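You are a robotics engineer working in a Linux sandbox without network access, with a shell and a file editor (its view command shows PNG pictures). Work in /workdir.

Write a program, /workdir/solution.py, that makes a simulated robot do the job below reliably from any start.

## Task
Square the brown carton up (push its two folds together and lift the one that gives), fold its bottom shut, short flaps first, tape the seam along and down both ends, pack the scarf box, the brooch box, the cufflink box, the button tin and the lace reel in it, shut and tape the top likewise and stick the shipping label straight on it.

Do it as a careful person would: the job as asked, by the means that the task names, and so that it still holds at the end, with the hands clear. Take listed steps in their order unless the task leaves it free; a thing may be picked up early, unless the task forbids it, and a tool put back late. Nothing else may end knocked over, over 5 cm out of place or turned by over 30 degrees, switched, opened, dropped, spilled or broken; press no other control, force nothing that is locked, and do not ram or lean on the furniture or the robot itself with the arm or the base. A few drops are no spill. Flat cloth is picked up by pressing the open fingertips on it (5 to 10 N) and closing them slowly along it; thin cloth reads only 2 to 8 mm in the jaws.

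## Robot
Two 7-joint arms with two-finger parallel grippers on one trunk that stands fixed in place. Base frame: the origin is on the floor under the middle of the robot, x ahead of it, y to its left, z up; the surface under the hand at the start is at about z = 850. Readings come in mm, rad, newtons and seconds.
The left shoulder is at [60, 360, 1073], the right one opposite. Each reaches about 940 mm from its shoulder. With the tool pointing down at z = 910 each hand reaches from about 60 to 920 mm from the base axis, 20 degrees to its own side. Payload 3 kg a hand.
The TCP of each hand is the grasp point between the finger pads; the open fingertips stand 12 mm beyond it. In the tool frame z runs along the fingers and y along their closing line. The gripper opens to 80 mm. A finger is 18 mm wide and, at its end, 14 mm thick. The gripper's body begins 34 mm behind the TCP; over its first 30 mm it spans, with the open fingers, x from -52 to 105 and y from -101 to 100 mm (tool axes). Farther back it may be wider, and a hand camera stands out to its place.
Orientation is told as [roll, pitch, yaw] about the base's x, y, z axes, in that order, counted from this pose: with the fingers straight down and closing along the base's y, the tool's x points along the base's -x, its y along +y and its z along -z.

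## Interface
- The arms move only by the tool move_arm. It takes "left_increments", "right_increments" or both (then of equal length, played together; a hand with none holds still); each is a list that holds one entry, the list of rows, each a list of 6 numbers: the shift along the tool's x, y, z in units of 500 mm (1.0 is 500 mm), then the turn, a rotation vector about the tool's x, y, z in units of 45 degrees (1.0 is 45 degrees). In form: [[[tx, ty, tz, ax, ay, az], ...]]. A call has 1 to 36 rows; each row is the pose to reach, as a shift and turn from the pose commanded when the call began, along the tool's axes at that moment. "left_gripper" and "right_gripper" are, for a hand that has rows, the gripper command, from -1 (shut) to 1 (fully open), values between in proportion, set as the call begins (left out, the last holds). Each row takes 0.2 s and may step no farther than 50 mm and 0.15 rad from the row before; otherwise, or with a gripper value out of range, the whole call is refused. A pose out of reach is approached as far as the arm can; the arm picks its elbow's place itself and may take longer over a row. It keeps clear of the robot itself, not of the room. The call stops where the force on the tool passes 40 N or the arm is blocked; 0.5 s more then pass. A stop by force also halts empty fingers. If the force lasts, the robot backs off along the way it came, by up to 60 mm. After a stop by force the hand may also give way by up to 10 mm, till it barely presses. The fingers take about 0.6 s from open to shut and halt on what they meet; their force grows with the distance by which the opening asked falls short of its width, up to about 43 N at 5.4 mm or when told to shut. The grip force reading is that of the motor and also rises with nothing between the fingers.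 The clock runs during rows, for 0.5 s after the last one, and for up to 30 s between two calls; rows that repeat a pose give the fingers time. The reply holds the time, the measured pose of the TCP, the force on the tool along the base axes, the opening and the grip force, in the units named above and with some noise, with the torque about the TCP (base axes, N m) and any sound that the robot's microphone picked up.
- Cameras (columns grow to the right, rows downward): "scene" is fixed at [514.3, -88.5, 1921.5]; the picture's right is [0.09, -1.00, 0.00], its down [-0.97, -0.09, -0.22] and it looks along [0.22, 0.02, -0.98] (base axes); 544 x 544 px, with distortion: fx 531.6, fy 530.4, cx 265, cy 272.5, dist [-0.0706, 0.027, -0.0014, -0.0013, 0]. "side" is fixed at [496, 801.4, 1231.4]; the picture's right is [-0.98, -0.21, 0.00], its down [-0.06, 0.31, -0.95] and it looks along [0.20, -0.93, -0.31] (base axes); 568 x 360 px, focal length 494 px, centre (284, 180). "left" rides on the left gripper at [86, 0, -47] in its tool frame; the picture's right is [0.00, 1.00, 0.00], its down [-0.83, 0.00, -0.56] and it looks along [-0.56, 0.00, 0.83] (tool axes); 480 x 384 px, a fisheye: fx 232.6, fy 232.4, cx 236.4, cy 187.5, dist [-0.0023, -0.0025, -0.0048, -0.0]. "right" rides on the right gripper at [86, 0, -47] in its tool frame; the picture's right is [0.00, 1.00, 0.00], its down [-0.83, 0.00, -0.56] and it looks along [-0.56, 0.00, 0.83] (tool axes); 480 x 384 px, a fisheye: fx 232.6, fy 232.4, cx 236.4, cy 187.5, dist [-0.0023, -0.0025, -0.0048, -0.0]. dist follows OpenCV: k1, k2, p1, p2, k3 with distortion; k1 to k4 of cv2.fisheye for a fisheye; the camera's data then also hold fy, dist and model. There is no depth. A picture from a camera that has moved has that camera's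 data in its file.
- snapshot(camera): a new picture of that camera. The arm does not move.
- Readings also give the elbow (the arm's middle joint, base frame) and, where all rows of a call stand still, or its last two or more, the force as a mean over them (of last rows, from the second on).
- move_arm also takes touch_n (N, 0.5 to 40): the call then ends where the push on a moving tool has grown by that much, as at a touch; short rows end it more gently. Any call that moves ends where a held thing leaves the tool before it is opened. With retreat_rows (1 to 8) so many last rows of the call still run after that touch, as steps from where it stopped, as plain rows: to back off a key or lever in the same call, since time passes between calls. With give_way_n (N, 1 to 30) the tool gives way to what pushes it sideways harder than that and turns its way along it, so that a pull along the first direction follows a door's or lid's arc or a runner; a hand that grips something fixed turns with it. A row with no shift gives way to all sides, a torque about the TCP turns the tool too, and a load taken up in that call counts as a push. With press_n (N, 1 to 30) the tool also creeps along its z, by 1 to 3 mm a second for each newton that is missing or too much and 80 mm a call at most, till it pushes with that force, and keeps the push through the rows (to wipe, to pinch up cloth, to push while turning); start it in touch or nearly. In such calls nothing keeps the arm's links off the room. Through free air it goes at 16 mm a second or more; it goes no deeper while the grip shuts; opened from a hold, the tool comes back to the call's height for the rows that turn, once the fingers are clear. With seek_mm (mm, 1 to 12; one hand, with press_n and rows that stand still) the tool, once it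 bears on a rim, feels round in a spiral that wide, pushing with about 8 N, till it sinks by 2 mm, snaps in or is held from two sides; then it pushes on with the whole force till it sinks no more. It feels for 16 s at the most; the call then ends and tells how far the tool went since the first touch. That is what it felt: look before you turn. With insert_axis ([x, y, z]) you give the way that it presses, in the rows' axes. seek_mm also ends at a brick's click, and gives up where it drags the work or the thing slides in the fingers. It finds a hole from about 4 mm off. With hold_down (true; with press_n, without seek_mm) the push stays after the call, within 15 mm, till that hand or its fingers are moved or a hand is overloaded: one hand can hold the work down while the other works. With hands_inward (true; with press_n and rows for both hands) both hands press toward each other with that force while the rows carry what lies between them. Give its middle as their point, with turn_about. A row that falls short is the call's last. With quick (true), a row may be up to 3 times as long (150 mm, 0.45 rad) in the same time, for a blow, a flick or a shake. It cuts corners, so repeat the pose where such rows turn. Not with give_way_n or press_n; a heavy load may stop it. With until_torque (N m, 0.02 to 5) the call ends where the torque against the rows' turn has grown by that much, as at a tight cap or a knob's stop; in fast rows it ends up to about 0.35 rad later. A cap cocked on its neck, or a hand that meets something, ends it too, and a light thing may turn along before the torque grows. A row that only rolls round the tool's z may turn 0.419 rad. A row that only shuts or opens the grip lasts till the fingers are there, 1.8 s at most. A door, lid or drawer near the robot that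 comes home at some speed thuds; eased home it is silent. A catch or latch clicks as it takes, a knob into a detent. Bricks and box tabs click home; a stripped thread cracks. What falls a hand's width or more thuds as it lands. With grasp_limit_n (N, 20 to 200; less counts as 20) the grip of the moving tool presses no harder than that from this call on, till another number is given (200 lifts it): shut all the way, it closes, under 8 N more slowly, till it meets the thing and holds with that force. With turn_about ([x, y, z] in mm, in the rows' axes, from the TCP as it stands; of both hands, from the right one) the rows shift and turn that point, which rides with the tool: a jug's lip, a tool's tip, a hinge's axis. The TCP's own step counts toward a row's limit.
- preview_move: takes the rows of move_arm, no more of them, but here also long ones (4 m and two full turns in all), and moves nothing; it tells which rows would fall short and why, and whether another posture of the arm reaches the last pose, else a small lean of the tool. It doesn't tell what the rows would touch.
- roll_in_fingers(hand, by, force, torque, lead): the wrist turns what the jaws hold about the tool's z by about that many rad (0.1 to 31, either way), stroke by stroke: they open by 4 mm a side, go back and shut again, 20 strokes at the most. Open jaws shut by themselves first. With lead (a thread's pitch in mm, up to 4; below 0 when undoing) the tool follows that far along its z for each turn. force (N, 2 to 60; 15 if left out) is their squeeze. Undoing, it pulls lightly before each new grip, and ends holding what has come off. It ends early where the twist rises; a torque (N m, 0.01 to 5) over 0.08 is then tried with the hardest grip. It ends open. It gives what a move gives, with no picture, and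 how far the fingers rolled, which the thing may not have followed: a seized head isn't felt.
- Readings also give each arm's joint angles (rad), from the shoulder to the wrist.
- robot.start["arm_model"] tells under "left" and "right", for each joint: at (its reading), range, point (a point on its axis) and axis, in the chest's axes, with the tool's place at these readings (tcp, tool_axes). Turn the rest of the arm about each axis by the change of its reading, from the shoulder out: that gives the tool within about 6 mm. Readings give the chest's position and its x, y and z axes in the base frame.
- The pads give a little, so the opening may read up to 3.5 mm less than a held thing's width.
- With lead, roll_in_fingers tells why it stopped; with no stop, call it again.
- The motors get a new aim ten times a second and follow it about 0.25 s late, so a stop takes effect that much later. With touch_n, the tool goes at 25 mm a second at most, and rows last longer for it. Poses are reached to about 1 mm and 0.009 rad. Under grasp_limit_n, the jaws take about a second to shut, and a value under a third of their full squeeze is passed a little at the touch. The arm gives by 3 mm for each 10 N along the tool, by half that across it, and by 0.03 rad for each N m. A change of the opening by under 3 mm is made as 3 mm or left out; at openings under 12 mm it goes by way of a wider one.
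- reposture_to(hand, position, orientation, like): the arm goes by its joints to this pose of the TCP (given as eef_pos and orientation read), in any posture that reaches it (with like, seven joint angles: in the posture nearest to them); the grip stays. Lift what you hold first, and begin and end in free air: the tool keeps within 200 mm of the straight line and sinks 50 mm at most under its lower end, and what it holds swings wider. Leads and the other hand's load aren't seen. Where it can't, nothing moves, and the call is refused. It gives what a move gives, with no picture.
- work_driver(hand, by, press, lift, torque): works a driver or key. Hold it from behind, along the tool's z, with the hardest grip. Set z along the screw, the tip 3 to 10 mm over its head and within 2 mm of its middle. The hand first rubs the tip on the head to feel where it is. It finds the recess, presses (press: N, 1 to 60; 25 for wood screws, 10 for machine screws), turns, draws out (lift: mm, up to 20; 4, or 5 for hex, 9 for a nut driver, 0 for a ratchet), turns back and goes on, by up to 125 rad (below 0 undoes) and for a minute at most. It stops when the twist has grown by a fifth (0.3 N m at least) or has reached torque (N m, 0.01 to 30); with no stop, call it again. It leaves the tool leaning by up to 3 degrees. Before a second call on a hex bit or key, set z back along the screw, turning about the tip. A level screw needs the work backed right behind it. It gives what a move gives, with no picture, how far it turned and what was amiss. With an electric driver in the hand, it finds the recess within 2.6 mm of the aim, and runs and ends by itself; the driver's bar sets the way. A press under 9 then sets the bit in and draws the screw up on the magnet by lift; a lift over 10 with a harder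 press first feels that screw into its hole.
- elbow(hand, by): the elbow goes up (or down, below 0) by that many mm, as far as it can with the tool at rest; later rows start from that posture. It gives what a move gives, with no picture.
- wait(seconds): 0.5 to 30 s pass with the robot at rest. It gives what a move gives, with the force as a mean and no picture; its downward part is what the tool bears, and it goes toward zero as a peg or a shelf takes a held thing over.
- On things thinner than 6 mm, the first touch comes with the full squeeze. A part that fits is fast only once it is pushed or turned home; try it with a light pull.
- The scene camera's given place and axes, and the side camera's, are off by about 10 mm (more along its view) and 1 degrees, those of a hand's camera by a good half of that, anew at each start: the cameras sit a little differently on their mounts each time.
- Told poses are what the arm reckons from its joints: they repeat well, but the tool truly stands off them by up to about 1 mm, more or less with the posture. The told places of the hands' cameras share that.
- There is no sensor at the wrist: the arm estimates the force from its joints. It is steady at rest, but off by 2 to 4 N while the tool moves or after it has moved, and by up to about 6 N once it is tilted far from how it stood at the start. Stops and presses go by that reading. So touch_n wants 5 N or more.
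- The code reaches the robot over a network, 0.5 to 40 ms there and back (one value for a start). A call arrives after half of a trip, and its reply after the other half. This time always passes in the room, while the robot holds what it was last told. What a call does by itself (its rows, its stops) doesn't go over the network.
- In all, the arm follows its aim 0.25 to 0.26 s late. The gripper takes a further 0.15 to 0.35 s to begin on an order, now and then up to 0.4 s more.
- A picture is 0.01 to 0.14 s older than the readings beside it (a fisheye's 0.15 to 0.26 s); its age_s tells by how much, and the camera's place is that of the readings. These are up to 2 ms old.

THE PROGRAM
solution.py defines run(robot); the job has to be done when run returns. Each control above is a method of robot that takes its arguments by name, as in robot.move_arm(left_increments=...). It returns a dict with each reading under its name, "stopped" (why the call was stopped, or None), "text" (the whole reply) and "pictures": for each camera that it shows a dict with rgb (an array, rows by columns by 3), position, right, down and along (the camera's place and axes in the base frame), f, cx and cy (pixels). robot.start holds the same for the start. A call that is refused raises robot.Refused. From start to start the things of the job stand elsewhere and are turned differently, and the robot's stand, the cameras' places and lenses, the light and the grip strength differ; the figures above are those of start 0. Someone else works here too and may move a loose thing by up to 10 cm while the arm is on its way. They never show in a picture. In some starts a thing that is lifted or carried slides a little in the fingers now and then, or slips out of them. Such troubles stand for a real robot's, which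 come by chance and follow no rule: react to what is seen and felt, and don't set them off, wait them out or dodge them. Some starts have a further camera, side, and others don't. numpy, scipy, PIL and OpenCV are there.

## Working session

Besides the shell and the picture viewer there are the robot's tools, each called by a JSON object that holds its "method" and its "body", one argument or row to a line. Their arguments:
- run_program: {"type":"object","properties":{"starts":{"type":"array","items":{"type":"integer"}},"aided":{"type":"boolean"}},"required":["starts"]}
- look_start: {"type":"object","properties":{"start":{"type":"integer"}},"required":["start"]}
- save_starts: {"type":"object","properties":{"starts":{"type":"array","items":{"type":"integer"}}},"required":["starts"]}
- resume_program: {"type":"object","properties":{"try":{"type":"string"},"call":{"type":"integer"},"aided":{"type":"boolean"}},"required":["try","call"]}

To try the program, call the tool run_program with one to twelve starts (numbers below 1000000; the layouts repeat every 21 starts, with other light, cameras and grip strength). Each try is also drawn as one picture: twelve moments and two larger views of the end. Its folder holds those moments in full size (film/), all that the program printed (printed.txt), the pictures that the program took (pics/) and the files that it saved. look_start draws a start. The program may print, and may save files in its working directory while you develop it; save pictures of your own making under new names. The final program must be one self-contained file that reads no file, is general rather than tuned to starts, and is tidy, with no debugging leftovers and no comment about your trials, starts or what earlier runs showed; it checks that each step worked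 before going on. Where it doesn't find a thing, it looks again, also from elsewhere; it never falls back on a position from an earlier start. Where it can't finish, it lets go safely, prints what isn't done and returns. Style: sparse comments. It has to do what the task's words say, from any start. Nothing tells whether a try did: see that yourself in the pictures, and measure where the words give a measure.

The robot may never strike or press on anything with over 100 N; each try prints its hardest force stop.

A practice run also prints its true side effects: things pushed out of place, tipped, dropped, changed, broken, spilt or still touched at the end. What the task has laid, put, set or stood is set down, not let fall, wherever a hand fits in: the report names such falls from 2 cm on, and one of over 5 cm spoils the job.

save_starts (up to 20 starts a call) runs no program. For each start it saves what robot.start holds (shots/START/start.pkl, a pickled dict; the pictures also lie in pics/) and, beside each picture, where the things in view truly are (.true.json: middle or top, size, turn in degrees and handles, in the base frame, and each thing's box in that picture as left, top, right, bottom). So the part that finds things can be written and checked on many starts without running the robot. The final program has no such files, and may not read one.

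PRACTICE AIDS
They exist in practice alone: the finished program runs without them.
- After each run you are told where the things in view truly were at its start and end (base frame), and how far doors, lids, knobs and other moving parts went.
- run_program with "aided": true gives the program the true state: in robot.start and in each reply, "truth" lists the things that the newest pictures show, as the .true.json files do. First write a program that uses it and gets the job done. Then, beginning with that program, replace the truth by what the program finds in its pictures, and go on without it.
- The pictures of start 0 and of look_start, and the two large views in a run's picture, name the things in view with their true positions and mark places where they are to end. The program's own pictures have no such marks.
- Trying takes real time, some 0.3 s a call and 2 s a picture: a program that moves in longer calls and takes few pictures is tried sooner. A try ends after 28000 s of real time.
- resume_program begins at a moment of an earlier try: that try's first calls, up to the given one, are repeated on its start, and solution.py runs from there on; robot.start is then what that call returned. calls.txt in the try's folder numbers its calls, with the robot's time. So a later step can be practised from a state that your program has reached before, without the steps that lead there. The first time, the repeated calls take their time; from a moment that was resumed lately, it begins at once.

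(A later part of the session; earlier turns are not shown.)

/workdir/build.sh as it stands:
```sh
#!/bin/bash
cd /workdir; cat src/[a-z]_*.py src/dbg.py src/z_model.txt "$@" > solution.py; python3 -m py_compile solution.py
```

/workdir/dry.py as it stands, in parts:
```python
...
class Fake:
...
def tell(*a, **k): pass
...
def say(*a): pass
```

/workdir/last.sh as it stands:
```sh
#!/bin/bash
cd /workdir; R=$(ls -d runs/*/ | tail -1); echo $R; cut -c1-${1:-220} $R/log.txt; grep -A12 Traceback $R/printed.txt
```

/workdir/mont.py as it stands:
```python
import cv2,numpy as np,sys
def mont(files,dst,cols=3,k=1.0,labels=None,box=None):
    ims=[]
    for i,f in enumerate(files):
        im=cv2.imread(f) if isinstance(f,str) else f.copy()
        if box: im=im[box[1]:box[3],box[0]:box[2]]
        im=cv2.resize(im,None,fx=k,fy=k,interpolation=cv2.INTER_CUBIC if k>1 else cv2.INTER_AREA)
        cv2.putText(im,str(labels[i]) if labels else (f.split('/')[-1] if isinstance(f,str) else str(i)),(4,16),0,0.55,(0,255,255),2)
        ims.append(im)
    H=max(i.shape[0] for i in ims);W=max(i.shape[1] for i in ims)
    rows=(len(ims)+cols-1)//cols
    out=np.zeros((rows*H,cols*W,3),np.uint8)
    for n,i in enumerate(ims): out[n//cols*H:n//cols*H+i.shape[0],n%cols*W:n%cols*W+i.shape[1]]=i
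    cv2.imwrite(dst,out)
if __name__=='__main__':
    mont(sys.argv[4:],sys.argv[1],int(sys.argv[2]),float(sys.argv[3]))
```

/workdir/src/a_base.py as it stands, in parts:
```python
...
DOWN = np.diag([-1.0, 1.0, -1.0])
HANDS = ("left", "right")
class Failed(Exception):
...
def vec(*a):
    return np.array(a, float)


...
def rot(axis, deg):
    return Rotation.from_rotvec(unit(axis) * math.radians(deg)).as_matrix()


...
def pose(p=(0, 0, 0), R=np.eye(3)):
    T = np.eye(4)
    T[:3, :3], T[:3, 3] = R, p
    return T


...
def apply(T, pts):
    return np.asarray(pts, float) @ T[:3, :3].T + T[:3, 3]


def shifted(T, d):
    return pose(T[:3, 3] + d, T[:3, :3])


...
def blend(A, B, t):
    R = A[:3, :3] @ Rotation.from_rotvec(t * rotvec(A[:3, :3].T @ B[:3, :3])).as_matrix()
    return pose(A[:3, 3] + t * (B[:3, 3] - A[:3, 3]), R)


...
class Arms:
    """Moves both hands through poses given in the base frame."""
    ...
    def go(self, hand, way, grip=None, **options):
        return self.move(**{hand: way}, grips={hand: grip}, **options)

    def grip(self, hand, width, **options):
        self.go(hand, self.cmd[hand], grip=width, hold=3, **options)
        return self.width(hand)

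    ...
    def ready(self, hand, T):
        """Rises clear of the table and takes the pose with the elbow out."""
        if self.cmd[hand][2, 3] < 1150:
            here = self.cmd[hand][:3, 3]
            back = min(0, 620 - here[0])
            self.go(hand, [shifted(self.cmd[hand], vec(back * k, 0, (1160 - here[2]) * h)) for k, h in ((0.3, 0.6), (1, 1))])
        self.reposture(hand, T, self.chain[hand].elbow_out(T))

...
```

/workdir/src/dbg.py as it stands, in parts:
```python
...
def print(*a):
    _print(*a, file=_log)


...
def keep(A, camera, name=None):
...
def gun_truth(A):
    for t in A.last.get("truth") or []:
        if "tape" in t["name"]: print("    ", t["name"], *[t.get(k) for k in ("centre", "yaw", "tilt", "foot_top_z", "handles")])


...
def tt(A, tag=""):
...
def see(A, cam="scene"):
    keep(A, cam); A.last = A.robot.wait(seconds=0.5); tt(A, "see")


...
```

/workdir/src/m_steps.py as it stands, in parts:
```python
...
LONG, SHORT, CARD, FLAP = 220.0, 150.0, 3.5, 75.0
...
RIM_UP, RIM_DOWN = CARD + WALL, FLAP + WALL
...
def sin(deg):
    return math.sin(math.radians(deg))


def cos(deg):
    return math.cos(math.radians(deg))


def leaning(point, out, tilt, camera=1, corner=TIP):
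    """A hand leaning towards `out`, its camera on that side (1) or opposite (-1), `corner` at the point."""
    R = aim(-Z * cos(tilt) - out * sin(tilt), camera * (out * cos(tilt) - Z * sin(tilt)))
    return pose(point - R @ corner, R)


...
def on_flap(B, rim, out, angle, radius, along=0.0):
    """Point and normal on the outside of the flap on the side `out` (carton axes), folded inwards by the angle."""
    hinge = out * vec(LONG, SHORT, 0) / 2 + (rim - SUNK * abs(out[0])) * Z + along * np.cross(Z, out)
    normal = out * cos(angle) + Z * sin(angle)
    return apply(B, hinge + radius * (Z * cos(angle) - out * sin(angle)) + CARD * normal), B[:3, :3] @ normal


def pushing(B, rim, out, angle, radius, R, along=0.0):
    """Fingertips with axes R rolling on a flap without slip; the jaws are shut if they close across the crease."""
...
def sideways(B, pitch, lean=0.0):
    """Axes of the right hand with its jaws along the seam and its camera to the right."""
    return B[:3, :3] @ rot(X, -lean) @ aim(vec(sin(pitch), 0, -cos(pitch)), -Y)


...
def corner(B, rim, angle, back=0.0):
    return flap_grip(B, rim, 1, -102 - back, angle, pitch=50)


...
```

```bash
cd /workdir && ./last.sh 200 | tail -90; tail -50 runs/038_start2/calls.txt; cat exp/e4.py exp/e8.py
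```

```text
[sink 8.0 7.7] t=117.2 | r [ 624  -32 1043] e1.9/0.00 F[ 2.5 -1.6  6.3] w0.0
       wall=92 b[L88 R-0 F-34 B-23] t[L0 - - -] at [700.1 -42.5 976.3] yaw -19.6 v[   0    0 -100]
[sink 8.0 3.4] t=117.9 | r [ 624  -32 1041] e1.5/0.00 F[1.9 0.2 5.8] w0.0
       wall=92 b[L92 R-0 F-34 B-23] t[L0 - F1 -] at [700.1 -42.5 976.4] yaw -19.6 v[   0    0 -100]
[118] t=119.4 | l [ 733   52 1082] e0.9/0.00 F[ 2.3 -1.9  4.6] w3.4 | r [ 622  -31 1030] e1.5/0.01 F[ 2.3 -1.2  6. ] w0.0
       wall=92 b[L112 R-0 F-38 B-23] t[L0 - F1 -] at [700.  -42.5 976.4] yaw -19.6 v[   0    0 -100]
[off] t=121.6 | l [ 733   53 1082] e0.7/0.00 F[ 1.6 -1.3  4.6] w3.4 | r [ 613  -28 1082] e2.0/0.01 F[-0.1  0.  -1.5] w0.0
       wall=91 b[L57 R-0 F-34 B-23] t[L0 - - -] at [698.7 -41.5 976.3] yaw -19.8 v[   0    0 -100]
[corner] t=129.9 | l [ 636   82 1083] e2.1/0.01 F[ 1.8 -2.2  5.5] w3.4 | r [ 681 -149 1134] e2.1/0.01 F[-0.5 -0.5 -0.4] w0.0
[-0.6  0.2  1.2  2.2  1.2 -0.2 -0.9] [-0.   0.2  0.4  1.8 -0.4  1.  -0.7]
       wall=82 b[L56 R-0 F-34 B-19] t[L0 - - -] at [688.3 -39.3 976.6] yaw -20.6 v[   0    0 -100]
[above] t=134.9 | l [ 630   69 1086] e0.8/0.01 F[ 1.7 -2.6  7.2] w3.4 | r [ 829  -86 1124] e2.8/0.01 F[-1.4  0.  -1.8] w0.0
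[ 1.4  0.1 -0.9  2.3  0.6 -0.1 -0.3] [ 0.2  0.7  0.3  1.  -0.6  1.1 -0.6]
[75] t=141.5 | l [ 628   71 1086] e3.8/0.01 F[-2.7  4.   0.2] w4.0 | r [ 751  -58 1073] e13.0/0.01 F[ 3.8 -5.  22.2] w0.0
       wall=83 b[L56 R55 F-34 B-6] t[- R-0 - -] at [683.3 -40.5 976.3] yaw -21.6 v[   0    0 -100]
[sink 4.0 36.9] t=142.4 | r [ 752  -59 1073] e6.5/0.01 F[ 2.7 -4.2 12.9] w0.0
       wall=83 b[L56 R55 F-34 B-6] t[- R-0 - -] at [683.4 -40.3 976.4] yaw -21.7 v[   0    0 -100]
[sink 8.0 37.4] t=143.3 | r [ 754  -59 1074] e6.5/0.01 F[-2.3 -1.9 12. ] w0.0
       wall=84 b[L56 R55 F-34 B-5] t[- R-0 - -] at [685.3 -40.  976.4] yaw -21.5 v[   0    0 -100]
[sink 12.0 37.7] t=144.2 | r [ 757  -60 1070] e3.2/0.01 F[-1.9  0.4  5.6] w0.0
       wall=85 b[L56 R60 F-33 B-3] t[- R-0 - -] at [688.9 -40.5 976.3] yaw -21.1 v[   0    0 -100]
[sink 12.0 33.6] t=145.1 | r [ 757  -59 1069] e5.6/0.01 F[-1.7 -0.9  9.7] w0.0
       wall=85 b[L56 R60 F-33 B-3] t[- R-0 - -] at [688.9 -40.5 976.3] yaw -21.1 v[   0    0 -100]
[sink 16.0 32.6] t=146.0 | r [ 761  -60 1064] e3.2/0.01 F[-2.5  0.2  6.2] w0.0
       wall=86 b[L56 R64 F-33 B-3] t[- R-0 - -] at [689.8 -40.6 976.3] yaw -21.0 v[   0    0 -100]
[sink 16.0 28.1] t=146.9 | r [ 762  -61 1060] e3.3/0.01 F[-2.5  0.2  7.6] w0.0
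       wall=86 b[L56 R67 F-33 B-3] t[- R-0 - -] at [690.7 -40.9 976.3] yaw -20.9 v[   0    0 -100]
[sink 16.0 24.5] t=147.7 | r [ 761  -61 1059] e4.9/0.00 F[-1.4 -0.4 10.9] w0.0
       wall=86 b[L56 R69 F-33 B-3] t[- R-0 - -] at [690.7 -41.  976.3] yaw -20.9 v[   0    0 -100]
[sink 20.0 22.7] t=148.6 | r [ 765  -62 1054] e3.0/0.01 F[-3.4  1.2  4.2] w0.0
       wall=87 b[L56 R74 F-33 B-3] t[- R-0 - -] at [691.7 -41.  976.3] yaw -21.0 v[   0    0 -100]
[sink 20.0 17.5] t=149.5 | r [ 765  -62 1050] e3.6/0.01 F[-4.   0.7  7. ] w0.0
       wall=87 b[L56 R79 F-33 B-3] t[- R-0 - -] at [692.3 -41.  976.3] yaw -21.0 v[   0    0 -100]
[sink 20.0 13.6] t=150.2 | r [ 765  -62 1049] e6.0/0.01 F[-2.5 -0.5 12.1] w0.0
       wall=87 b[L57 R80 F-33 B-3] t[- R-0 - -] at [692.3 -41.  976.3] yaw -21.0 v[   0    0 -100]
[sink 24.0 12.9] t=151.1 | r [ 769  -63 1044] e2.8/0.01 F[-4.1  0.7  4.9] w0.0
       wall=88 b[L60 R87 F-33 B-2] t[- R-0 - -] at [693.3 -41.3 976.3] yaw -20.9 v[   0    0 -100]
[sink 24.0 7.5] t=152.0 | r [ 770  -64 1040] e3.2/0.02 F[0.5 0.2 8.6] w0.0
       wall=88 b[L62 R92 F-33 B-2] t[- R-0 - -] at [693.1 -41.3 976.3] yaw -20.9 v[   0    0 -100]
[sink 24.0 4.2] t=152.7 | r [ 770  -64 1038] e2.5/0.02 F[ 0.6 -1.4  8.3] w0.0
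       wall=88 b[L63 R95 F-33 B-2] t[- R-0 - -] at [693.2 -41.6 976.3] yaw -21.0 v[   0    0 -100]
[118] t=154.8 | l [ 629   68 1086] e2.1/0.01 F[-1.6 -0.4  4.9] w3.4 | r [ 774  -66 1026] e3.1/0.03 F[ 4.4 -1.7  9.8] w0.0
       wall=87 b[L72 R116 F-33 B-3] t[- R-0 - -] at [692.5 -41.5 976.4] yaw -21.1 v[   0    0 -100]
[off] t=157.3 | l [ 629   68 1086] e1.9/0.01 F[-1.4 -1.3  5.5] w3.4 | r [ 782  -69 1087] e2.2/0.00 F[-0.4 -0.4 -1.4] w0.0
       wall=86 b[L56 R61 F-33 B-3] t[- R-0 - -] at [690.9 -40.5 976.4] yaw -20.8 v[   0    0 -100]
[touch] t=161.1 | l [ 630   69 1086] e1.3/0.01 F[-1.6  0.4  6.9] w3.4 | r [ 685  -96 1054] e0.6/0.00 F[-0.6 -0.6  3.3] w80.0
       wall=87 b[L56 R74 F-33 B-3] t[- - F1 -] at [693.5 -39.7 976.3] yaw -20.3 v[   0    0 -100]
[sink 0.0 20.6] t=162.0 | r [ 685  -96 1049] e1.1/0.00 F[-0.9 -1.6  6.6] w79.4
       wall=87 b[L57 R79 F-33 B-3] t[- - F1 -] at [693.9 -39.6 976.3] yaw -20.3 v[   0    0 -100]
[sink 0.0 15.6] t=162.9 | r [ 686  -96 1047] e3.9/0.01 F[ 1.1 -1.3 12.1] w78.7
       wall=87 b[L59 R81 F-33 B-2] t[- - F1 -] at [693.9 -39.5 976.3] yaw -20.3 v[   0    0 -100]
[sink 4.0 13.4] t=163.8 | r [ 689  -97 1042] e1.3/0.00 F[-1.2 -1.   7.4] w79.2
       wall=87 b[L63 R86 F-33 B-2] t[- - F1 -] at [694.  -39.5 976.3] yaw -20.5 v[   0    0 -100]
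[sink 4.0 8.4] t=164.8 | r [ 690  -97 1040] e4.2/0.01 F[ 2.4 -0.9 10.7] w78.1
       wall=87 b[L65 R88 F-33 B-2] t[- - F1 -] at [693.9 -39.3 976.3] yaw -20.4 v[   0    0 -100]
[sink 8.0 6.4] t=165.7 | r [ 692  -98 1034] e1.2/0.00 F[-0.7  0.1  5.4] w78.8
       wall=87 b[L69 R95 F-33 B-2] t[- - F1 -] at [694.1 -39.3 976.3] yaw -20.4 v[   0    0 -100]
[20] t=167.2 | l [ 622   49 1085] e2.6/0.02 F[0.1 4.5 8.2] w4.4 | r [ 693 -100 1034] e0.8/0.00 F[ 0.2 -3.   3.4] w79.0
       wall=87 b[L69 R95 F-33 B15] t[- - F3 -] at [693.4 -42.  976.4] yaw -19.9 v[   0    0 -100]
[42] t=168.7 | l [ 614   30 1081] e9.3/0.03 F[-2.   6.4 27.1] w13.9 | r [ 693 -100 1033] e1.6/0.01 F[ 2.8 -3.8  1.7] w79.2
       wall=87 b[L70 R95 F-33 B16] t[- - F15 -] at [687.6 -58.9 974.6] yaw -19.0 v[   0    1 -100]
[ 2.   1.  -1.5  2.2  0.5  0.1 -0.2] [-0.3  0.7  0.9  1.4 -0.6  1.4 -0.5]
[out] t=171.8 | l [ 614   29 1081] e8.9/0.03 F[-0.3  3.5 25.4] w13.5 | r [ 687 -191 1100] e0.9/0.00 F[-4.9  2.7  2.4] w80.0
       wall=87 b[L71 R95 F-34 B16] t[L0 - - -] at [687.7 -58.6 974.6] yaw -19.1 v[   0    1 -100]
[-30] t=174.6 | l [ 615   40 1082] e14.6/0.03 F[-2.8 22.  26. ] w12.7 | r [ 695 -184 1093] e16.9/0.04 F[ -7.9 -22.5  25.6] w79.6
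       wall=87 b[L73 R95 F-43 B19] t[L0 - - -] at [693.  -43.1 976.3] yaw -16.4 v[   0    0 -100]
[0] t=175.6 STOP=row 3 (right hand): the force on the tool passed its limit  | l [ 617   40 1083] e15.8/0.05 F[-1.8  2.   6.7] w11.6 | r [ 698 -178 1098] e0.0/0.00 F[-4.   1.5  1.3] w80.0
       wall=87 b[L73 R95 F-34 B19] t[L0 - - -] at [693.8 -42.3 977.5] yaw -16.7 v[   0    2 -100]
[25] t=177.8 STOP=row 9 (right hand): the force on the tool passed its limit  | l [ 618   50 1086] e25.0/0.07 F[-1.7  2.7  3.3] w9.7 | r [ 711 -146 1110] e0.0/0.00 F[ 1.  -0.9  4.5] w79.2
       wall=87 b[L74 R95 F-20 B20] t[L0 - - -] at [698.6 -27.5 979.7] yaw -15.2 v[   1    4 -100]
[50] t=179.4 STOP=row 6 (right hand): the force on the tool passed its limit  | l [ 620   57 1094] e35.7/0.10 F[-2.   1.8  3.8] w6.1 | r [ 717 -134 1103] e0.0/0.00 F[-1.2  0.   1.4] w80.0
       wall=87 b[L75 R95 F-19 B21] t[L0 - - -] at [704.6  -7.  982.7] yaw -13.9 v[  3  12 -99]
[75] t=181.7 STOP=row 9 (right hand): the force on the tool passed its limit  | l [ 619   66 1094] e43.5/0.12 F[-4.1  4.1  5. ] w4.9 | r [ 733 -119 1091] e0.0/0.00 F[-1.6  0.1  3.2] w80.0
       wall=87 b[L77 R95 F-30 B23] t[L0 - - -] at [709.1  12.2 983.7] yaw -8.9 v[  2  13 -99]
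[93] t=184.2 STOP=row 10 (right hand): the force on the tool passed its limit | l [ 617   76 1097] e53.2/0.15 F[-0.9  1.9  3.1] w4.4 | r [ 739 -114 1065] e0.0/0.00 F[-2.9 -0.4  0.8] w80.0
       wall=87 b[L78 R94 F-50 B26] t[L0 - - -] at [709.7  34.5 985.8] yaw -6.0 v[  2  19 -98]
      see wall=87 b[L78 R94 F-50 B26] t[L0 - - -] at [709.6  34.4 985.7] yaw -5.9 v[  1  19 -98]
[astride] t=189.8 | l [ 632   78 1117] e53.7/0.13 F[-2.   2.2  1.1] w46.2 | r [ 740 -114 1065] e0.6/0.01 F[-1.2 -0.4  2.8] w80.0
       wall=88 b[L56 R67 F-54 B2] t[- - F-26 -] at [704.6  32.7 983.8] yaw -4.3 v[  1  14 -99]
[30] t=191.1 | l [ 629   68 1115] e57.5/0.13 F[-2.1  6.4  6.6] w46.9 | r [ 741 -116 1067] e3.0/0.00 F[ 1.2 -2.1  3.6] w80.0
       wall=89 b[L56 R67 F-52 B6] t[- - F-26 -] at [700.8  28.9 984.8] yaw -3.1 v[  1  15 -99]
[50] t=192.6 | l [ 626   56 1108] e60.4/0.13 F[-6.6 13.8 11.8] w47.9 | r [ 743 -121 1069] e8.8/0.01 F[ 6.  -8.1  7.3] w80.2
       wall=89 b[L56 R67 F-52 B6] t[- - F-19 -] at [695.5  17.1 985. ] yaw 0.2 v[  0  13 -99]
[75] t=194.1 | l [ 622   46 1091] e62.8/0.15 F[-15.   22.2  16.5] w48.5 | r [ 746 -128 1075] e18.5/0.04 F[  9.6 -19.5  16.8] w80.2
       wall=89 b[L56 R67 F-55 B6] t[- - F7 -] at [693.5  -4.3 976.2] yaw 2.4 v[   0    0 -100]
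[94] t=195.0 STOP=row 2 (left hand): the force on the tool passed its limit a | l [ 624   45 1091] e0.0/0.00 F[-0.4 -0.1  5.5] w46.0 | r [ 747 -128 1074] e18.8/0.05 F[-1.7  2.5  1. ] w80.0
       wall=89 b[L56 R66 F-45 B5] t[- - F4 -] at [695.3  -7.1 976.3] yaw 2.2 v[   0    0 -100]
[held] t=197.3 | l [ 624   45 1091] e0.6/0.01 F[1.4 0.3 2.4] w49.0 | r [ 696 -189 1161] e15.1/0.05 F[-1.3  3.  -1.8] w80.0
       wall=88 b[L56 R61 F-27 B2] t[L0 - - B-0] at [688.9 -10.8 977.3] yaw 1.8 v[   1    0 -100]
      see wall=88 b[L56 R61 F-27 B2] t[L0 - - B-0] at [688.8 -10.7 977.4] yaw 1.8 v[   1    0 -100]
57 128.0 s move_arm
58 129.9 s move_arm
59 133.1 s move_arm
60 134.9 s move_arm
61 135.8 s move_arm
62 141.5 s move_arm
63 142.4 s move_arm
64 143.3 s move_arm
65 144.2 s move_arm
66 145.1 s move_arm
67 146.0 s move_arm
68 146.9 s move_arm
69 147.7 s move_arm
70 148.6 s move_arm
71 149.5 s move_arm
72 150.2 s move_arm
73 151.1 s move_arm
74 152.0 s move_arm
75 152.7 s move_arm
76 154.8 s move_arm
77 157.3 s move_arm
78 159.0 s move_arm
79 161.1 s move_arm
80 162.0 s move_arm
81 162.9 s move_arm
82 163.8 s move_arm
83 164.8 s move_arm
84 165.7 s move_arm
85 167.2 s move_arm
86 168.7 s move_arm
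87 171.8 s move_arm
88 172.7 s move_arm
89 174.6 s move_arm
90 175.6 s move_arm
91 177.8 s move_arm
92 179.4 s move_arm
93 181.7 s move_arm
94 184.2 s move_arm
95 184.2 s snapshot
96 185.2 s wait
97 186.9 s move_arm
98 188.7 s move_arm
99 189.8 s move_arm
100 191.1 s move_arm
101 192.6 s move_arm
102 194.1 s move_arm
103 195.0 s move_arm
104 197.3 s move_arm
105 197.3 s snapshot
106 198.4 s wait


def gunpose(p, al, d):
    a = math.radians(al); ex = -d*math.cos(a)-Z*math.sin(a); ey = -d*math.sin(a)+Z*math.cos(a)
    R = np.column_stack([ex, ey, np.cross(ex, ey)]); return pose(p-R@vec(142, -47, 0), R)


def run(robot):
    A = Arms(robot)
    G0 = pose(vec(788, -426, 879), rot(Z, -3))
    grip = pose(vec(-48, -16, -1), DOWN)
    def gun(tag):
        tell(A, tag, ["right"]); print("     torque", A.last["right_torque"]); gun_truth(A)
    A.move(cam_pose(vec(740, -80, 880), 270, -80, 25), shifted(G0 @ grip, 100*Z), grips={"right": 45, "left": 80})
    keep(A, "side")
    A.go("right", shifted(G0 @ grip, 22*Z), step=15, hold=2); gun("at")
    A.grip("right", 0)
    G1 = shifted(G0, vec(-20, 70, 0))
    A.go("right", shifted(G1 @ grip, 24*Z), step=10, hold=2); gun("dragged")
    A.grip("right", 45)
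    A.go("right", G1 @ grip, step=4, hold=2); gun("deep")
    A.grip("right", 0); gun("gripped")
    A.go("right", shifted(G1 @ grip, 30*Z), step=5, hold=3); gun("lift")
    A.go("right", shifted(G1 @ grip, 200*Z), step=20, hold=3); gun("lift")
    d = -X
    P = lambda x, z, al: gunpose(vec(x, -80, z), al, d) @ grip
    A.go("right", P(790, 930, 60), step=25, turn=0.1, hold=3); gun("over")
    keep(A, "left")
    A.go("right", P(790, 885, 60), step=15, hold=3); gun("over")
    A.go("right", P(790, 855, 60), step=3, touch_n=6); gun("touch")
    keep(A, "left")
    z = apply(A.at("right") @ inv(grip), vec(142, -47, 0))[2]; print("roller z", z)
    for x in (770, 740, 700):
        A.go("right", P(x, z - 4, 60), step=5, hold=3); gun("drag")
    keep(A, "left")
    A.go("right", P(660, z + 40, 60), step=5, hold=3); gun("up")
    keep(A, "left"); keep(A, "scene")


def main(A):
    see(A)
    edge = 585
    B = pose(vec(edge + 115, -40, 850), rot(Z, -20))
    B0 = pose(vec(edge + 115, -40, 850), rot(Z, 15))
    stand_up(A, flat(A), true_front(A)[1], B0); see(A)
    set_square(A, B0, B); see(A)
    fold_short(A, box(A), RIM_DOWN); see(A)
```

```bash
cd /workdir && cat > exp/e16.py <<'EOF'


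def main(A):
    B, rim = pose(vec(700, -40, 850), rot(Z, -20)), RIM_DOWN
    ahead, side = B[:3, 0], B[:3, 1]
    def chk(tag, s=None):
        tell(A, tag); tt(A)
        if A.last["stopped"]: raise Failed("stop")

    def top(x, y, z):
        return apply(B, vec(x, y, rim + z))

    def press(z, pitch=0, x=-9):
        return pose(top(x, -58, z + 12), sideways(B, pitch, 7))

    def push(angle, lift=0):
        return shifted(pushing(B, rim, -Y, angle, 55, sideways(B, 0, -45), 40), lift * Z)

    def astride(angle, lift=0):
        point = on_flap(B, rim, Y, angle, 52, 85)[0] - 23 * side + lift * Z
        return leaning(point, -ahead, 45, corner=vec(9, 0, 12))

    A.go("right", [press(75, 15), press(55)], grip=80)
    A.go("right", press(25), step=5); chk("25")
    A.go("right", press(12), step=5); chk("12")
    A.go("right", press(3), step=5); chk("3")
    A.go("right", press(-5), step=5); chk("-5")
    keep(A, "side")
    A.go("left", corner(B, rim, 20), turn=0.08); chk(20)
    A.go("left", corner(B, rim, 42), turn=0.08); chk(42)
    keep(A, "side")
    A.go("right", [press(80), pose(top(30, -150, 100), sideways(B, 0, -15)), push(-50, 40)], step=25)
    chk("out")
    A.go("right", push(-50), step=10); chk(-50)
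    keep(A, "side")
    for a in (-30, 0, 25, 50, 75, 93):
        A.go("right", push(a), step=6, hold=1); chk(a)
    keep(A, "side")
    A.go("left", corner(B, rim, 18), turn=0.08)
    A.grip("left", 46)
    A.go("left", astride(14), step=10); chk("astride")
    for a in (30, 50, 75, 94):
        A.go("left", astride(a), step=6, hold=1); chk(a)
    A.go("right", [push(93, 20), shifted(push(93, 110), -100 * side)], step=20); chk("held")
    see(A)
EOF
./build.sh exp/e16.py
```

```text
(no output)
```

{"method": "resume_program", "body": {
  "try": "038_start2",
  "call": 77,
  "aided": true
}}

```text
start 2: the program ran to its end; ended at 197 s after 29 calls; force stops 0; side effects: pc carton back bottom is still touched; pc carton front bottom is still touched; picture: runs/039_start2/film.png
truly, at the start (base frame, mm): brown carton middle [715.0, -15.0, 852.0], turned -95.0 degrees; scarf box middle [686.0, 278.0, 872.0], turned 83.0 degrees; brown carton inside top [671.0, -11.0, 928.0], turned -95.0 degrees; brooch box middle [765.0, 220.0, 871.0], turned 83.0 degrees; cufflink box middle [776.0, 315.0, 873.0], turned 83.0 degrees; button tin middle [847.0, 210.0, 873.0], turned 83.0 degrees; lace reel middle [859.0, 305.0, 873.0], turned 83.0 degrees; shipping label middle [984.0, -318.0, 925.0], turned -89.0 degrees; brown carton back bottom flap middle [615.0, -157.0, 861.0], turned to 0.0 degrees (shut 90.0, open 0.0); brown carton right bottom flap middle [616.0, -192.0, 854.0], turned to -0.0 degrees (shut 90.0, open 0.0); brown carton back wall middle [703.0, -164.0, 861.0], turned to 178.0 degrees (shut 90.0, open 0.0); brown carton right wall middle [701.0, -199.0, 854.0], turned to 2.0 degrees (shut 90.0, open 0.0); brown carton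 front bottom flap middle [627.0, -8.0, 852.0], turned to 0.0 degrees (shut 90.0, open 0.0); brown carton left bottom flap middle [633.0, 27.0, 858.0], turned to 0.0 degrees (shut 90.0, open 0.0); brown carton back top flap middle [792.0, -171.0, 861.0], turned to 0.0 degrees (shut 90.0, open 0.0); brown carton left wall middle [718.0, 20.0, 858.0], turned to 2.0 degrees (shut 90.0, open 0.0)
truly, at the end (base frame, mm): brown carton middle [678.0, -112.0, 976.0], turned -17.0 degrees; scarf box middle [686.0, 278.0, 872.0], turned 83.0 degrees; brown carton inside top [700.0, -38.0, 1021.0], turned -17.0 degrees; brooch box middle [765.0, 220.0, 871.0], turned 83.0 degrees; cufflink box middle [776.0, 315.0, 873.0], turned 83.0 degrees; button tin middle [847.0, 210.0, 873.0], turned 83.0 degrees; lace reel middle [859.0, 305.0, 873.0], turned 83.0 degrees; shipping label middle [984.0, -318.0, 925.0], turned -89.0 degrees; brown carton left bottom flap middle [631.0, -18.0, 1023.0], turned to 89.7 degrees (shut 90.0, open 0.0); brown carton left wall middle [595.0, -6.0, 976.0], turned to 88.5 degrees (shut 90.0, open 0.0); brown carton front bottom flap middle [689.0, -75.0, 1027.0], turned to 90.0 degrees (shut 90.0, open 0.0); brown carton back bottom flap middle [715.0, -2.0, 1027.0], turned to 89.8 degrees (shut 90.0, open 0.0); brown carton back wall middle [726.0, 34.0, 976.0], turned to 91.5 degrees (shut 90.0, open 0.0); brown carton left top flap middle [595.0, -6.0, 892.0], turned to 0.0 degrees (shut 90.0, open 0.0); brown carton right bottom flap middle [773.0, -59.0, 1023.0], turned to 89.7 degrees (shut 90.0, open 0.0); brown carton front top flap middle [678.0, -111.0, 888.0], turned to 2.0 degrees (shut 90.0, open 0.0)
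truly, parts that move: brown carton back bottom flap turns from 90 (shut) to 0 (open) degrees: 0 at the start, -67.9 to 89.8 on the way, 89.8 at the end; brown carton right bottom flap turns from 90 (shut) to 0 (open) degrees: -0 at the start, -0 to 115.8 on the way, 89.7 at the end; brown carton back wall turns from 90 (shut) to 0 (open) degrees: 178 at the start, 83.5 to 178 on the way, 91.5 at the end; brown carton right wall turns from 90 (shut) to 0 (open) degrees: 2 at the start, 2 to 96.5 on the way, 88.5 at the end; brown carton front bottom flap turns from 90 (shut) to 0 (open) degrees: 0 at the start, -68.3 to 90 on the way, 90 at the end; brown carton left bottom flap turns from 90 (shut) to 0 (open) degrees: 0 at the start, 0 to 111.7 on the way, 89.7 at the end; brown carton back top flap turns from 90 (shut) to 0 (open) degrees: 0 at the start, -1.9 to 0.6 on the way, -0.5 at the end; brown carton left wall turns from 90 (shut) to 0 (open) degrees: 2 at the start, 2 to 96.5 on the way, 88.5 at the end
```

```bash
cd /workdir && ./last.sh 170
```

```text
runs/039_start2/
[25] t=160.7 | l [ 630   69 1086] e1.0/0.00 F[0.1 0.2 5.5] w3.4 | r [ 671  -91 1067] e3.3/0.01 F[-1.3 -2.3  6.5] w79.4
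       wall=86 b[L68 R67 F-33 B-3] t[- - F1 -] at [692.9 -39.  976.3] yaw -20.3 v[   0    0 -100]
[12] t=161.8 | l [ 630   69 1086] e0.9/0.00 F[-1.   0.1  5.9] w3.4 | r [ 671  -92 1053] e2.9/0.01 F[-1.1 -2.1  7.1] w79.6
       wall=87 b[L78 R78 F-33 B-3] t[- - F1 -] at [693.7 -39.4 976.3] yaw -20.4 v[   0    0 -100]
[3] t=162.7 | l [ 630   69 1086] e0.9/0.00 F[-1.2 -0.2  6.3] w3.4 | r [ 672  -92 1045] e3.3/0.01 F[-1.4 -0.6  8.4] w79.6
       wall=87 b[L85 R84 F-33 B-2] t[- - F1 -] at [694.1 -39.6 976.3] yaw -20.4 v[   0    0 -100]
[-5] t=163.7 | l [ 630   69 1086] e0.8/0.00 F[-1.6 -0.3  6.4] w3.4 | r [ 672  -92 1036] e2.9/0.01 F[ 0.4 -0.7  5.7] w79.6
       wall=87 b[L92 R91 F-33 B-2] t[- - F1 -] at [694.3 -39.7 976.3] yaw -20.3 v[   0    0 -100]
[20] t=165.2 | l [ 622   48 1084] e1.3/0.00 F[-3.6  1.1  3.5] w3.4 | r [ 672  -92 1036] e2.7/0.01 F[1.8 0.  4.9] w79.6
       wall=87 b[L92 R92 F-33 B20] t[- - F1 -] at [694.6 -39.5 976.3] yaw -20.5 v[   0    0 -100]
[42] t=166.7 | l [ 616   29 1072] e0.8/0.00 F[-2.6  1.6  5.1] w3.4 | r [ 672  -92 1036] e2.8/0.01 F[ 1.6 -0.7  5.1] w79.6
       wall=87 b[L92 R92 F-33 B42] t[- - F1 -] at [694.9 -40.3 976.3] yaw -20.5 v[   0    0 -100]
[out] t=170.8 | l [ 617   29 1072] e0.4/0.00 F[ 0.9 -0.2  5.5] w3.2 | r [ 690 -185 1107] e1.0/0.00 F[-1.9  2.6 -2.9] w80.0
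       wall=87 b[L83 R88 F-33 B42] t[L0 - - -] at [695.8 -41.2 976.7] yaw -20.5 v[   0    0 -100]
[-50] t=172.3 | l [ 617   29 1072] e0.4/0.00 F[ 1.2 -0.4  5.2] w3.2 | r [ 690 -186 1067] e0.8/0.00 F[-1.9  2.9 -1.1] w80.0
       wall=87 b[L83 R88 F-33 B42] t[L0 - - -] at [696.  -41.2 976.7] yaw -20.4 v[   0    0 -100]
[-30] t=174.6 | l [ 617   29 1072] e0.3/0.00 F[ 0.7 -0.1  5.6] w3.4 | r [ 696 -172 1082] e0.8/0.00 F[-2.4  3.6 -2.8] w80.0
       wall=87 b[L83 R88 F-28 B42] t[L0 - - -] at [696.1 -40.5 976.7] yaw -20.5 v[   0    0 -100]
[0] t=176.5 | l [ 617   30 1072] e1.1/0.01 F[1.2 0.1 5.2] w3.4 | r [ 705 -142 1093] e0.5/0.01 F[-3.8 -0.8 -2.1] w80.0
       wall=87 b[L84 R88 F-2 B42] t[L0 - - -] at [697.9 -38.5 977.3] yaw -19.5 v[   1    0 -100]
[25] t=178.2 | l [ 618   31 1072] e2.3/0.01 F[2.2 1.6 4.7] w3.4 | r [ 715 -117 1088] e1.5/0.01 F[-2.5 -1.6 -0.8] w80.0
       wall=89 b[L85 R87 F20 B42] t[L0 - - -] at [702.6 -35.4 977.3] yaw -17.7 v[   1    0 -100]
[50] t=179.9 | l [ 618   31 1072] e2.4/0.01 F[1.8 2.1 3.9] w3.4 | r [ 722  -98 1074] e2.5/0.01 F[-3.7 -2.   1.4] w80.0
       wall=90 b[L86 R86 F43 B42] t[L0 - - -] at [702.4 -36.  976.3] yaw -18.3 v[   0    0 -100]
[75] t=181.4 | l [ 618   31 1071] e2.3/0.01 F[2.  1.7 3.7] w3.4 | r [ 726  -86 1060] e3.2/0.01 F[-3.  -1.3  5.4] w80.0
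       wall=90 b[L88 R88 F68 B42] t[- - F1 -] at [702.5 -35.9 976.3] yaw -18.2 v[   0    0 -100]
[93] t=182.7 | l [ 617   30 1071] e1.7/0.01 F[1.8 1.2 4.1] w3.4 | r [ 727  -84 1046] e3.4/0.01 F[-3.9 -0.2  5.4] w80.0
       wall=90 b[L90 R90 F87 B42] t[- - F2 -] at [702.1 -36.3 976.3] yaw -18.2 v[   0    0 -100]
[astride] t=187.7 | l [ 633   30 1091] e2.0/0.01 F[ 0.7  0.3 -0.3] w46.7 | r [ 726  -83 1045] e2.9/0.01 F[-2.8  2.   3.1] w80.0
       wall=89 b[L90 R90 F88 B17] t[- - F1 -] at [703.  -36.1 976.5] yaw -18.1 v[   0    0 -100]
[30] t=189.0 | l [ 629   18 1086] e2.2/0.01 F[1.3 3.6 0.1] w46.9 | r [ 726  -83 1045] e2.8/0.01 F[-3.4  0.6  3.4] w80.0
       wall=89 b[L90 R90 F88 B30] t[- - F1 -] at [702.3 -36.5 976.3] yaw -17.7 v[   0    0 -100]
[50] t=190.6 | l [ 624    4 1077] e1.2/0.01 F[1.  2.8 3.7] w46.9 | r [ 727  -84 1045] e2.7/0.01 F[-3.3  0.   2.7] w80.0
       wall=89 b[L90 R90 F88 B47] t[- - F2 -] at [702.  -38.2 976.3] yaw -16.8 v[   0    0 -100]
[75] t=192.1 | l [ 620   -7 1059] e1.4/0.01 F[2.6 0.1 6.4] w46.7 | r [ 727  -83 1045] e2.6/0.01 F[-2.6  0.8  2.6] w80.0
       wall=89 b[L90 R90 F88 B72] t[- - F1 -] at [702.  -37.9 976.3] yaw -16.7 v[   0    0 -100]
[94] t=193.4 | l [ 619  -10 1043] e2.5/0.01 F[ 1.1  1.9 11.9] w46.4 | r [ 726  -83 1044] e1.3/0.00 F[-0.9  1.6  0.7] w80.0
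       wall=88 b[L90 R90 F90 B90] t[L0 - - -] at [702.  -38.2 976.3] yaw -16.8 v[   0    0 -100]
[held] t=195.5 | l [ 619  -11 1043] e2.4/0.01 F[ 0.8  1.5 11.5] w46.4 | r [ 692 -177 1153] e0.7/0.00 F[-2.1  3.7 -2.4] w80.0
       wall=88 b[L90 R90 F90 B90] t[L0 - F2 -] at [702.  -38.8 976.4] yaw -16.8 v[   0    0 -100]
      see wall=88 b[L90 R90 F90 B90] t[L0 - F2 -] at [702.  -38.8 976.4] yaw -16.8 v[   0    0 -100]
```

View /workdir/runs/039_start2/film.png

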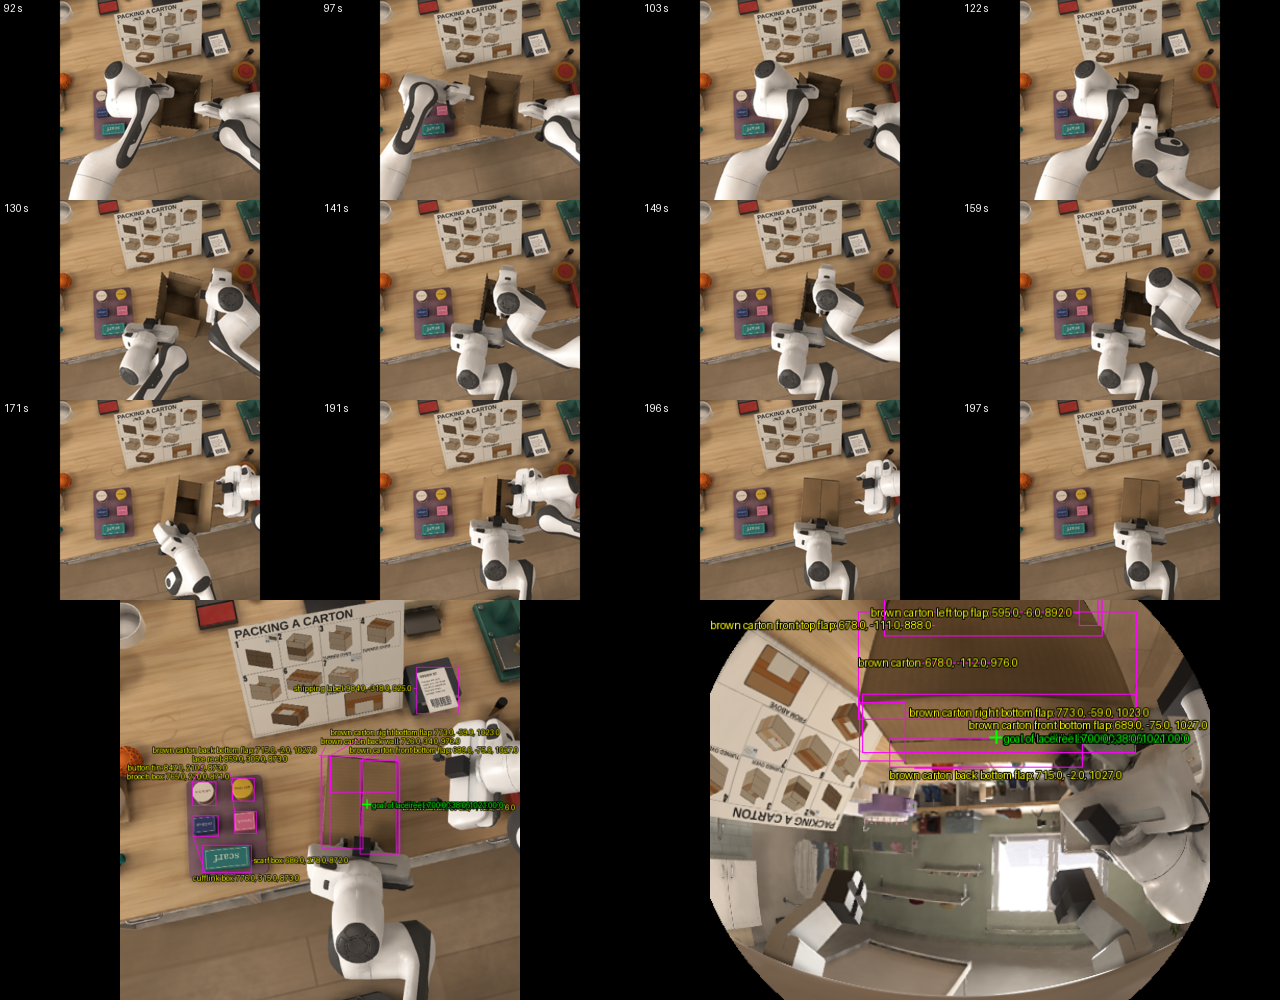

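```bash
cd /workdir && tail -5 runs/039_start2/calls.txt
```

```text
102 192.1 s move_arm
103 193.4 s move_arm
104 195.5 s move_arm
105 195.5 s snapshot
106 196.6 s wait
```

```bash
cd /workdir && cat > exp/e17.py <<'EOF'


HANDLE = pose(vec(-48, -16, -1), DOWN)
ROLLER, ROLLER_R = vec(142, -47, 0), 12.0


def chk(A, tag, hands=HANDS):
    tell(A, tag, hands); tt(A)
    if A.last["stopped"]: raise Failed("stop")


def take_gun(A, G):
    aside = shifted(G, vec(-20, 70, 0))
    A.ready("right", pose(vec(*(G @ HANDLE)[:2, 3] - (40, -30), 1160), (G @ HANDLE)[:3, :3]))
    A.go("right", shifted(G @ HANDLE, 70 * Z), grip=45)
    A.go("right", shifted(G @ HANDLE, 23 * Z), step=15, hold=1)
    A.grip("right", 0)
    A.go("right", shifted(aside @ HANDLE, 25 * Z), step=10, hold=1)
    A.grip("right", 45)
    A.go("right", aside @ HANDLE, step=5, hold=1)
    A.grip("right", 0); chk(A, "gripped", ["right"]); gun_truth(A)
    A.go("right", shifted(aside @ HANDLE, 30 * Z), step=8)
    return aside


def rolling(B, x, z, slope):
    ex, ey = X * cos(slope) - Z * sin(slope), X * sin(slope) + Z * cos(slope)
    R = np.column_stack([ex, ey, -Y])
    return B @ pose(vec(x, 0, z) - R @ ROLLER, R) @ HANDLE


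def main(A):
    see(A)
    B, top = box(A), RIM_DOWN + CARD
    end = LONG / 2 + CARD
    print(B)
    G = pose(vec(788, -426, 879), rot(Z, -3))
    take_gun(A, G)
    here = A.cmd["right"]
    over = rolling(B, end + 40, top + 40, 80)
    A.go("right", [shifted(here, vec(-60, 0, 200)), shifted(blend(here, over, 0.5), vec(-40, -60, 150)), shifted(over, vec(-30, -80, 0)), over], step=25, turn=0.1)
    chk(A, "over"); say(A)
    A.go("right", rolling(B, end + 30, top - 50, 80), step=15); chk(A, "down"); say(A)
    keep(A, "right")
    A.go("right", rolling(B, end + 9, top - 50, 80), step=3, hold=2); chk(A, "wall"); gun_truth(A)
    keep(A, "right")
    A.go("right", rolling(B, end + 9, top - 20, 80), step=4, hold=2); chk(A, "up")
    A.go("right", [rolling(B, end + 9 * cos(a), top + 9 * sin(a), 80 - a / 9) for a in (0, 30, 60, 90)], step=4, hold=2); chk(A, "edge")
    keep(A, "right"); keep(A, "side")
    A.go("right", rolling(B, 60, top + 9, 65), step=6, hold=2); chk(A, "60")
    A.go("right", rolling(B, 20, top + 9, 65), step=6, hold=2); chk(A, "20")
    keep(A, "right"); keep(A, "side"); see(A)
    print([t["name"] for t in A.truth])
EOF
cat > t2.py <<'EOF'
exec(open('dev.py').read()); exec(open('dry.py').read())
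exec(open('exp/e17.py').read())
B=pose(vec(702,-39,850),rot(Z,-17))
box=lambda A:B
A=Arms(Fake()); A.truth=[]
A.go("left",leaning(apply(B,vec(-85,0,180)),-B[:3,0],45,corner=vec(9,0,12)),grip=46)
main(A)
EOF
python3 t2.py
```

```text
[[  0.96   0.29   0.   702.  ]
 [ -0.29   0.96   0.   -39.  ]
 [  0.     0.     1.   850.  ]
 [  0.     0.     0.     1.  ]]
[]
```

```bash
cd /workdir && ls exp/e17.py && ./build.sh exp/e17.py
```

```text
exp/e17.py
```

{"method": "resume_program", "body": {
  "try": "039_start2",
  "call": 106,
  "aided": true
}}

```text
start 2: the program ran to its end; ended at 241 s after 26 calls; force stops 0; side effects: pc carton back bottom is still touched; pc carton front bottom is still touched; pc gun is still touched; picture: runs/040_start2/film.png
truly, at the start (base frame, mm): brown carton middle [715.0, -15.0, 852.0], turned -95.0 degrees; scarf box middle [686.0, 278.0, 872.0], turned 83.0 degrees; brown carton inside top [671.0, -11.0, 928.0], turned -95.0 degrees; brooch box middle [765.0, 220.0, 871.0], turned 83.0 degrees; cufflink box middle [776.0, 315.0, 873.0], turned 83.0 degrees; button tin middle [847.0, 210.0, 873.0], turned 83.0 degrees; lace reel middle [859.0, 305.0, 873.0], turned 83.0 degrees; shipping label middle [984.0, -318.0, 925.0], turned -89.0 degrees; brown carton back bottom flap middle [615.0, -157.0, 861.0], turned to 0.0 degrees (shut 90.0, open 0.0); brown carton right bottom flap middle [616.0, -192.0, 854.0], turned to -0.0 degrees (shut 90.0, open 0.0); brown carton back wall middle [703.0, -164.0, 861.0], turned to 178.0 degrees (shut 90.0, open 0.0); brown carton right wall middle [701.0, -199.0, 854.0], turned to 2.0 degrees (shut 90.0, open 0.0); brown carton front bottom flap middle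 [627.0, -8.0, 852.0], turned to 0.0 degrees (shut 90.0, open 0.0); brown carton left bottom flap middle [633.0, 27.0, 858.0], turned to 0.0 degrees (shut 90.0, open 0.0); brown carton back top flap middle [792.0, -171.0, 861.0], turned to 0.0 degrees (shut 90.0, open 0.0); brown carton left wall middle [718.0, 20.0, 858.0], turned to 2.0 degrees (shut 90.0, open 0.0)
truly, at the end (base frame, mm): brown carton middle [678.0, -112.0, 976.0], turned -17.0 degrees; scarf box middle [686.0, 278.0, 872.0], turned 83.0 degrees; brown carton inside top [701.0, -38.0, 1021.0], turned -17.0 degrees; brooch box middle [765.0, 220.0, 871.0], turned 83.0 degrees; cufflink box middle [776.0, 315.0, 873.0], turned 83.0 degrees; button tin middle [847.0, 210.0, 873.0], turned 83.0 degrees; lace reel middle [859.0, 305.0, 873.0], turned 83.0 degrees; shipping label middle [984.0, -318.0, 925.0], turned -89.0 degrees; brown carton left bottom flap middle [632.0, -19.0, 1023.0], turned to 90.0 degrees (shut 90.0, open 0.0); brown carton left wall middle [595.0, -7.0, 976.0], turned to 88.5 degrees (shut 90.0, open 0.0); red tape gun middle [705.0, -39.0, 1190.0], turned -17.0 degrees; brown carton front bottom flap middle [689.0, -75.0, 1027.0], turned to 90.3 degrees (shut 90.0, open 0.0); brown carton back bottom flap middle [715.0, -2.0, 1027.0], turned to 90.3 degrees (shut 90.0, open 0.0); brown carton back wall middle [726.0, 34.0, 976.0], turned to 91.5 degrees (shut 90.0, open 0.0); brown carton left top flap middle [595.0, -7.0, 892.0], turned to 0.0 degrees (shut 90.0, open 0.0); brown carton right bottom flap middle [773.0, -59.0, 1023.0], turned to 90.0 degrees (shut 90.0, open 0.0)
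truly, parts that move: brown carton back bottom flap turns from 90 (shut) to 0 (open) degrees: 0 at the start, -2.8 to 90.3 on the way, 90.3 at the end; brown carton right bottom flap turns from 90 (shut) to 0 (open) degrees: -0 at the start, -0 to 91.7 on the way, 90 at the end; brown carton back wall turns from 90 (shut) to 0 (open) degrees: 178 at the start, 90.1 to 178 on the way, 91.5 at the end; brown carton right wall turns from 90 (shut) to 0 (open) degrees: 2 at the start, 2 to 89.9 on the way, 88.5 at the end; brown carton front bottom flap turns from 90 (shut) to 0 (open) degrees: 0 at the start, -33.4 to 90.3 on the way, 90.3 at the end; brown carton left bottom flap turns from 90 (shut) to 0 (open) degrees: 0 at the start, 0 to 92 on the way, 90 at the end; brown carton back top flap turns from 90 (shut) to 0 (open) degrees: 0 at the start, 0 to 0.4 on the way, 0.4 at the end; brown carton left wall turns from 90 (shut) to 0 (open) degrees: 2 at the start, 2 to 89.9 on the way, 88.5 at the end
```

```bash
cd /workdir && ./last.sh 200
```

```text
runs/040_start2/
      see wall=88 b[L90 R90 F90 B90] t[L0 - F2 -] at [702.  -38.8 976.4] yaw -16.8 v[   0    0 -100]
[[  1.    0.3   0.  702. ]
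 [ -0.3   1.    0.  -38.8]
 [  0.    0.    1.  850. ]
 [  0.    0.    0.    1. ]]
[gripped] t=213.7 | r [ 720 -370  878] e0.9/0.00 F[-1.9  0.4  3.6] w22.0
       wall=88 b[L90 R90 F90 B90] t[L0 - - -] at [702.  -38.9 976.3] yaw -16.7 v[   0    0 -100]
     red tape gun [768.0, -355.0, 879.0] -3.0 0 [850.0, 908.0] [[673.0, -367.0, 879.0]]
[over] t=222.7 | l [ 619  -11 1043] e0.4/0.00 F[ 0.4 -0.7  9.9] w46.4 | r [ 847  -81 1262] e0.9/0.00 F[-3.2  5.5 -8.7] w22.0
       wall=88 b[L90 R90 F90 B90] t[L0 - - -] at [702.1 -38.9 976.5] yaw -16.6 v[   0    0 -100]
[ 1.6  0.4 -1.   2.1  0.7  0.  -0.2] [0.  0.7 0.2 1.1 1.5 1.  1.2]
[down] t=224.6 | l [ 619  -11 1043] e0.4/0.00 F[-0.5  0.3 10.6] w46.4 | r [ 837  -78 1172] e0.7/0.00 F[-2.4  6.1 -7.2] w22.0
       wall=88 b[L90 R90 F90 B90] t[L0 - - -] at [702.2 -38.9 976.3] yaw -16.6 v[   0    0 -100]
[ 1.6  0.4 -1.   2.1  0.7  0.  -0.2] [0.  0.7 0.2 1.3 1.6 1.1 1. ]
[wall] t=226.9 | l [ 619  -11 1043] e0.1/0.00 F[-0.7  0.2 11. ] w46.4 | r [ 818  -74 1172] e1.8/0.02 F[ 1.2  5.9 -7.5] w22.0
       wall=88 b[L90 R90 F90 B90] t[L0 - - -] at [702.1 -39.  976.7] yaw -16.7 v[   0    0 -100]
     red tape gun [843.0, -82.0, 1130.0] -18.0 90 [968.0, 1293.0] [[810.0, -72.0, 1219.0]]
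[up] t=229.4 | l [ 619  -11 1043] e0.3/0.00 F[-1.5  0.7 11.1] w46.4 | r [ 818  -74 1202] e1.5/0.02 F[ 0.4  5.2 -9.1] w22.0
       wall=88 b[L90 R90 F90 B90] t[L0 - - -] at [702.1 -38.8 976.8] yaw -16.7 v[   0    0 -100]
[edge] t=233.8 | l [ 619  -11 1043] e0.4/0.00 F[ 1.7 -0.9 10. ] w46.4 | r [ 776  -60 1229] e0.7/0.00 F[-1.6  5.1 -3.8] w22.0 // heard: rip
       wall=88 b[L90 R90 F90 B90] t[L0 - - -] at [702.1 -38.9 976.3] yaw -16.6 v[   0    0 -100]
[60] t=237.1 | l [ 619  -11 1043] e0.6/0.00 F[ 1.6 -0.9  9.4] w46.4 | r [ 710  -40 1225] e0.5/0.00 F[ 0.4  5.9 -2.5] w22.0 // heard: rip
       wall=88 b[L90 R90 F90 B90] t[L0 - - -] at [702.1 -38.9 976.3] yaw -16.6 v[   0    0 -100]
[20] t=239.4 | l [ 619  -11 1043] e0.6/0.00 F[ 1.6 -0.9  9.2] w46.4 | r [ 671  -28 1224] e0.8/0.01 F[-0.6  5.2 -0.5] w22.0 // heard: rip
       wall=88 b[L90 R90 F90 B90] t[L0 - - -] at [702.1 -38.9 976.3] yaw -16.6 v[   0    0 -100]
      see wall=88 b[L90 R90 F90 B90] t[L0 - - -] at [702.1 -38.9 976.3] yaw -16.6 v[   0    0 -100]
['brown carton', 'scarf box', 'brown carton inside', 'brooch box', 'cufflink box', 'button tin', 'lace reel', 'shipping label', 'brown carton left bottom flap', 'brown carton left wall', 'red tape gun
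```

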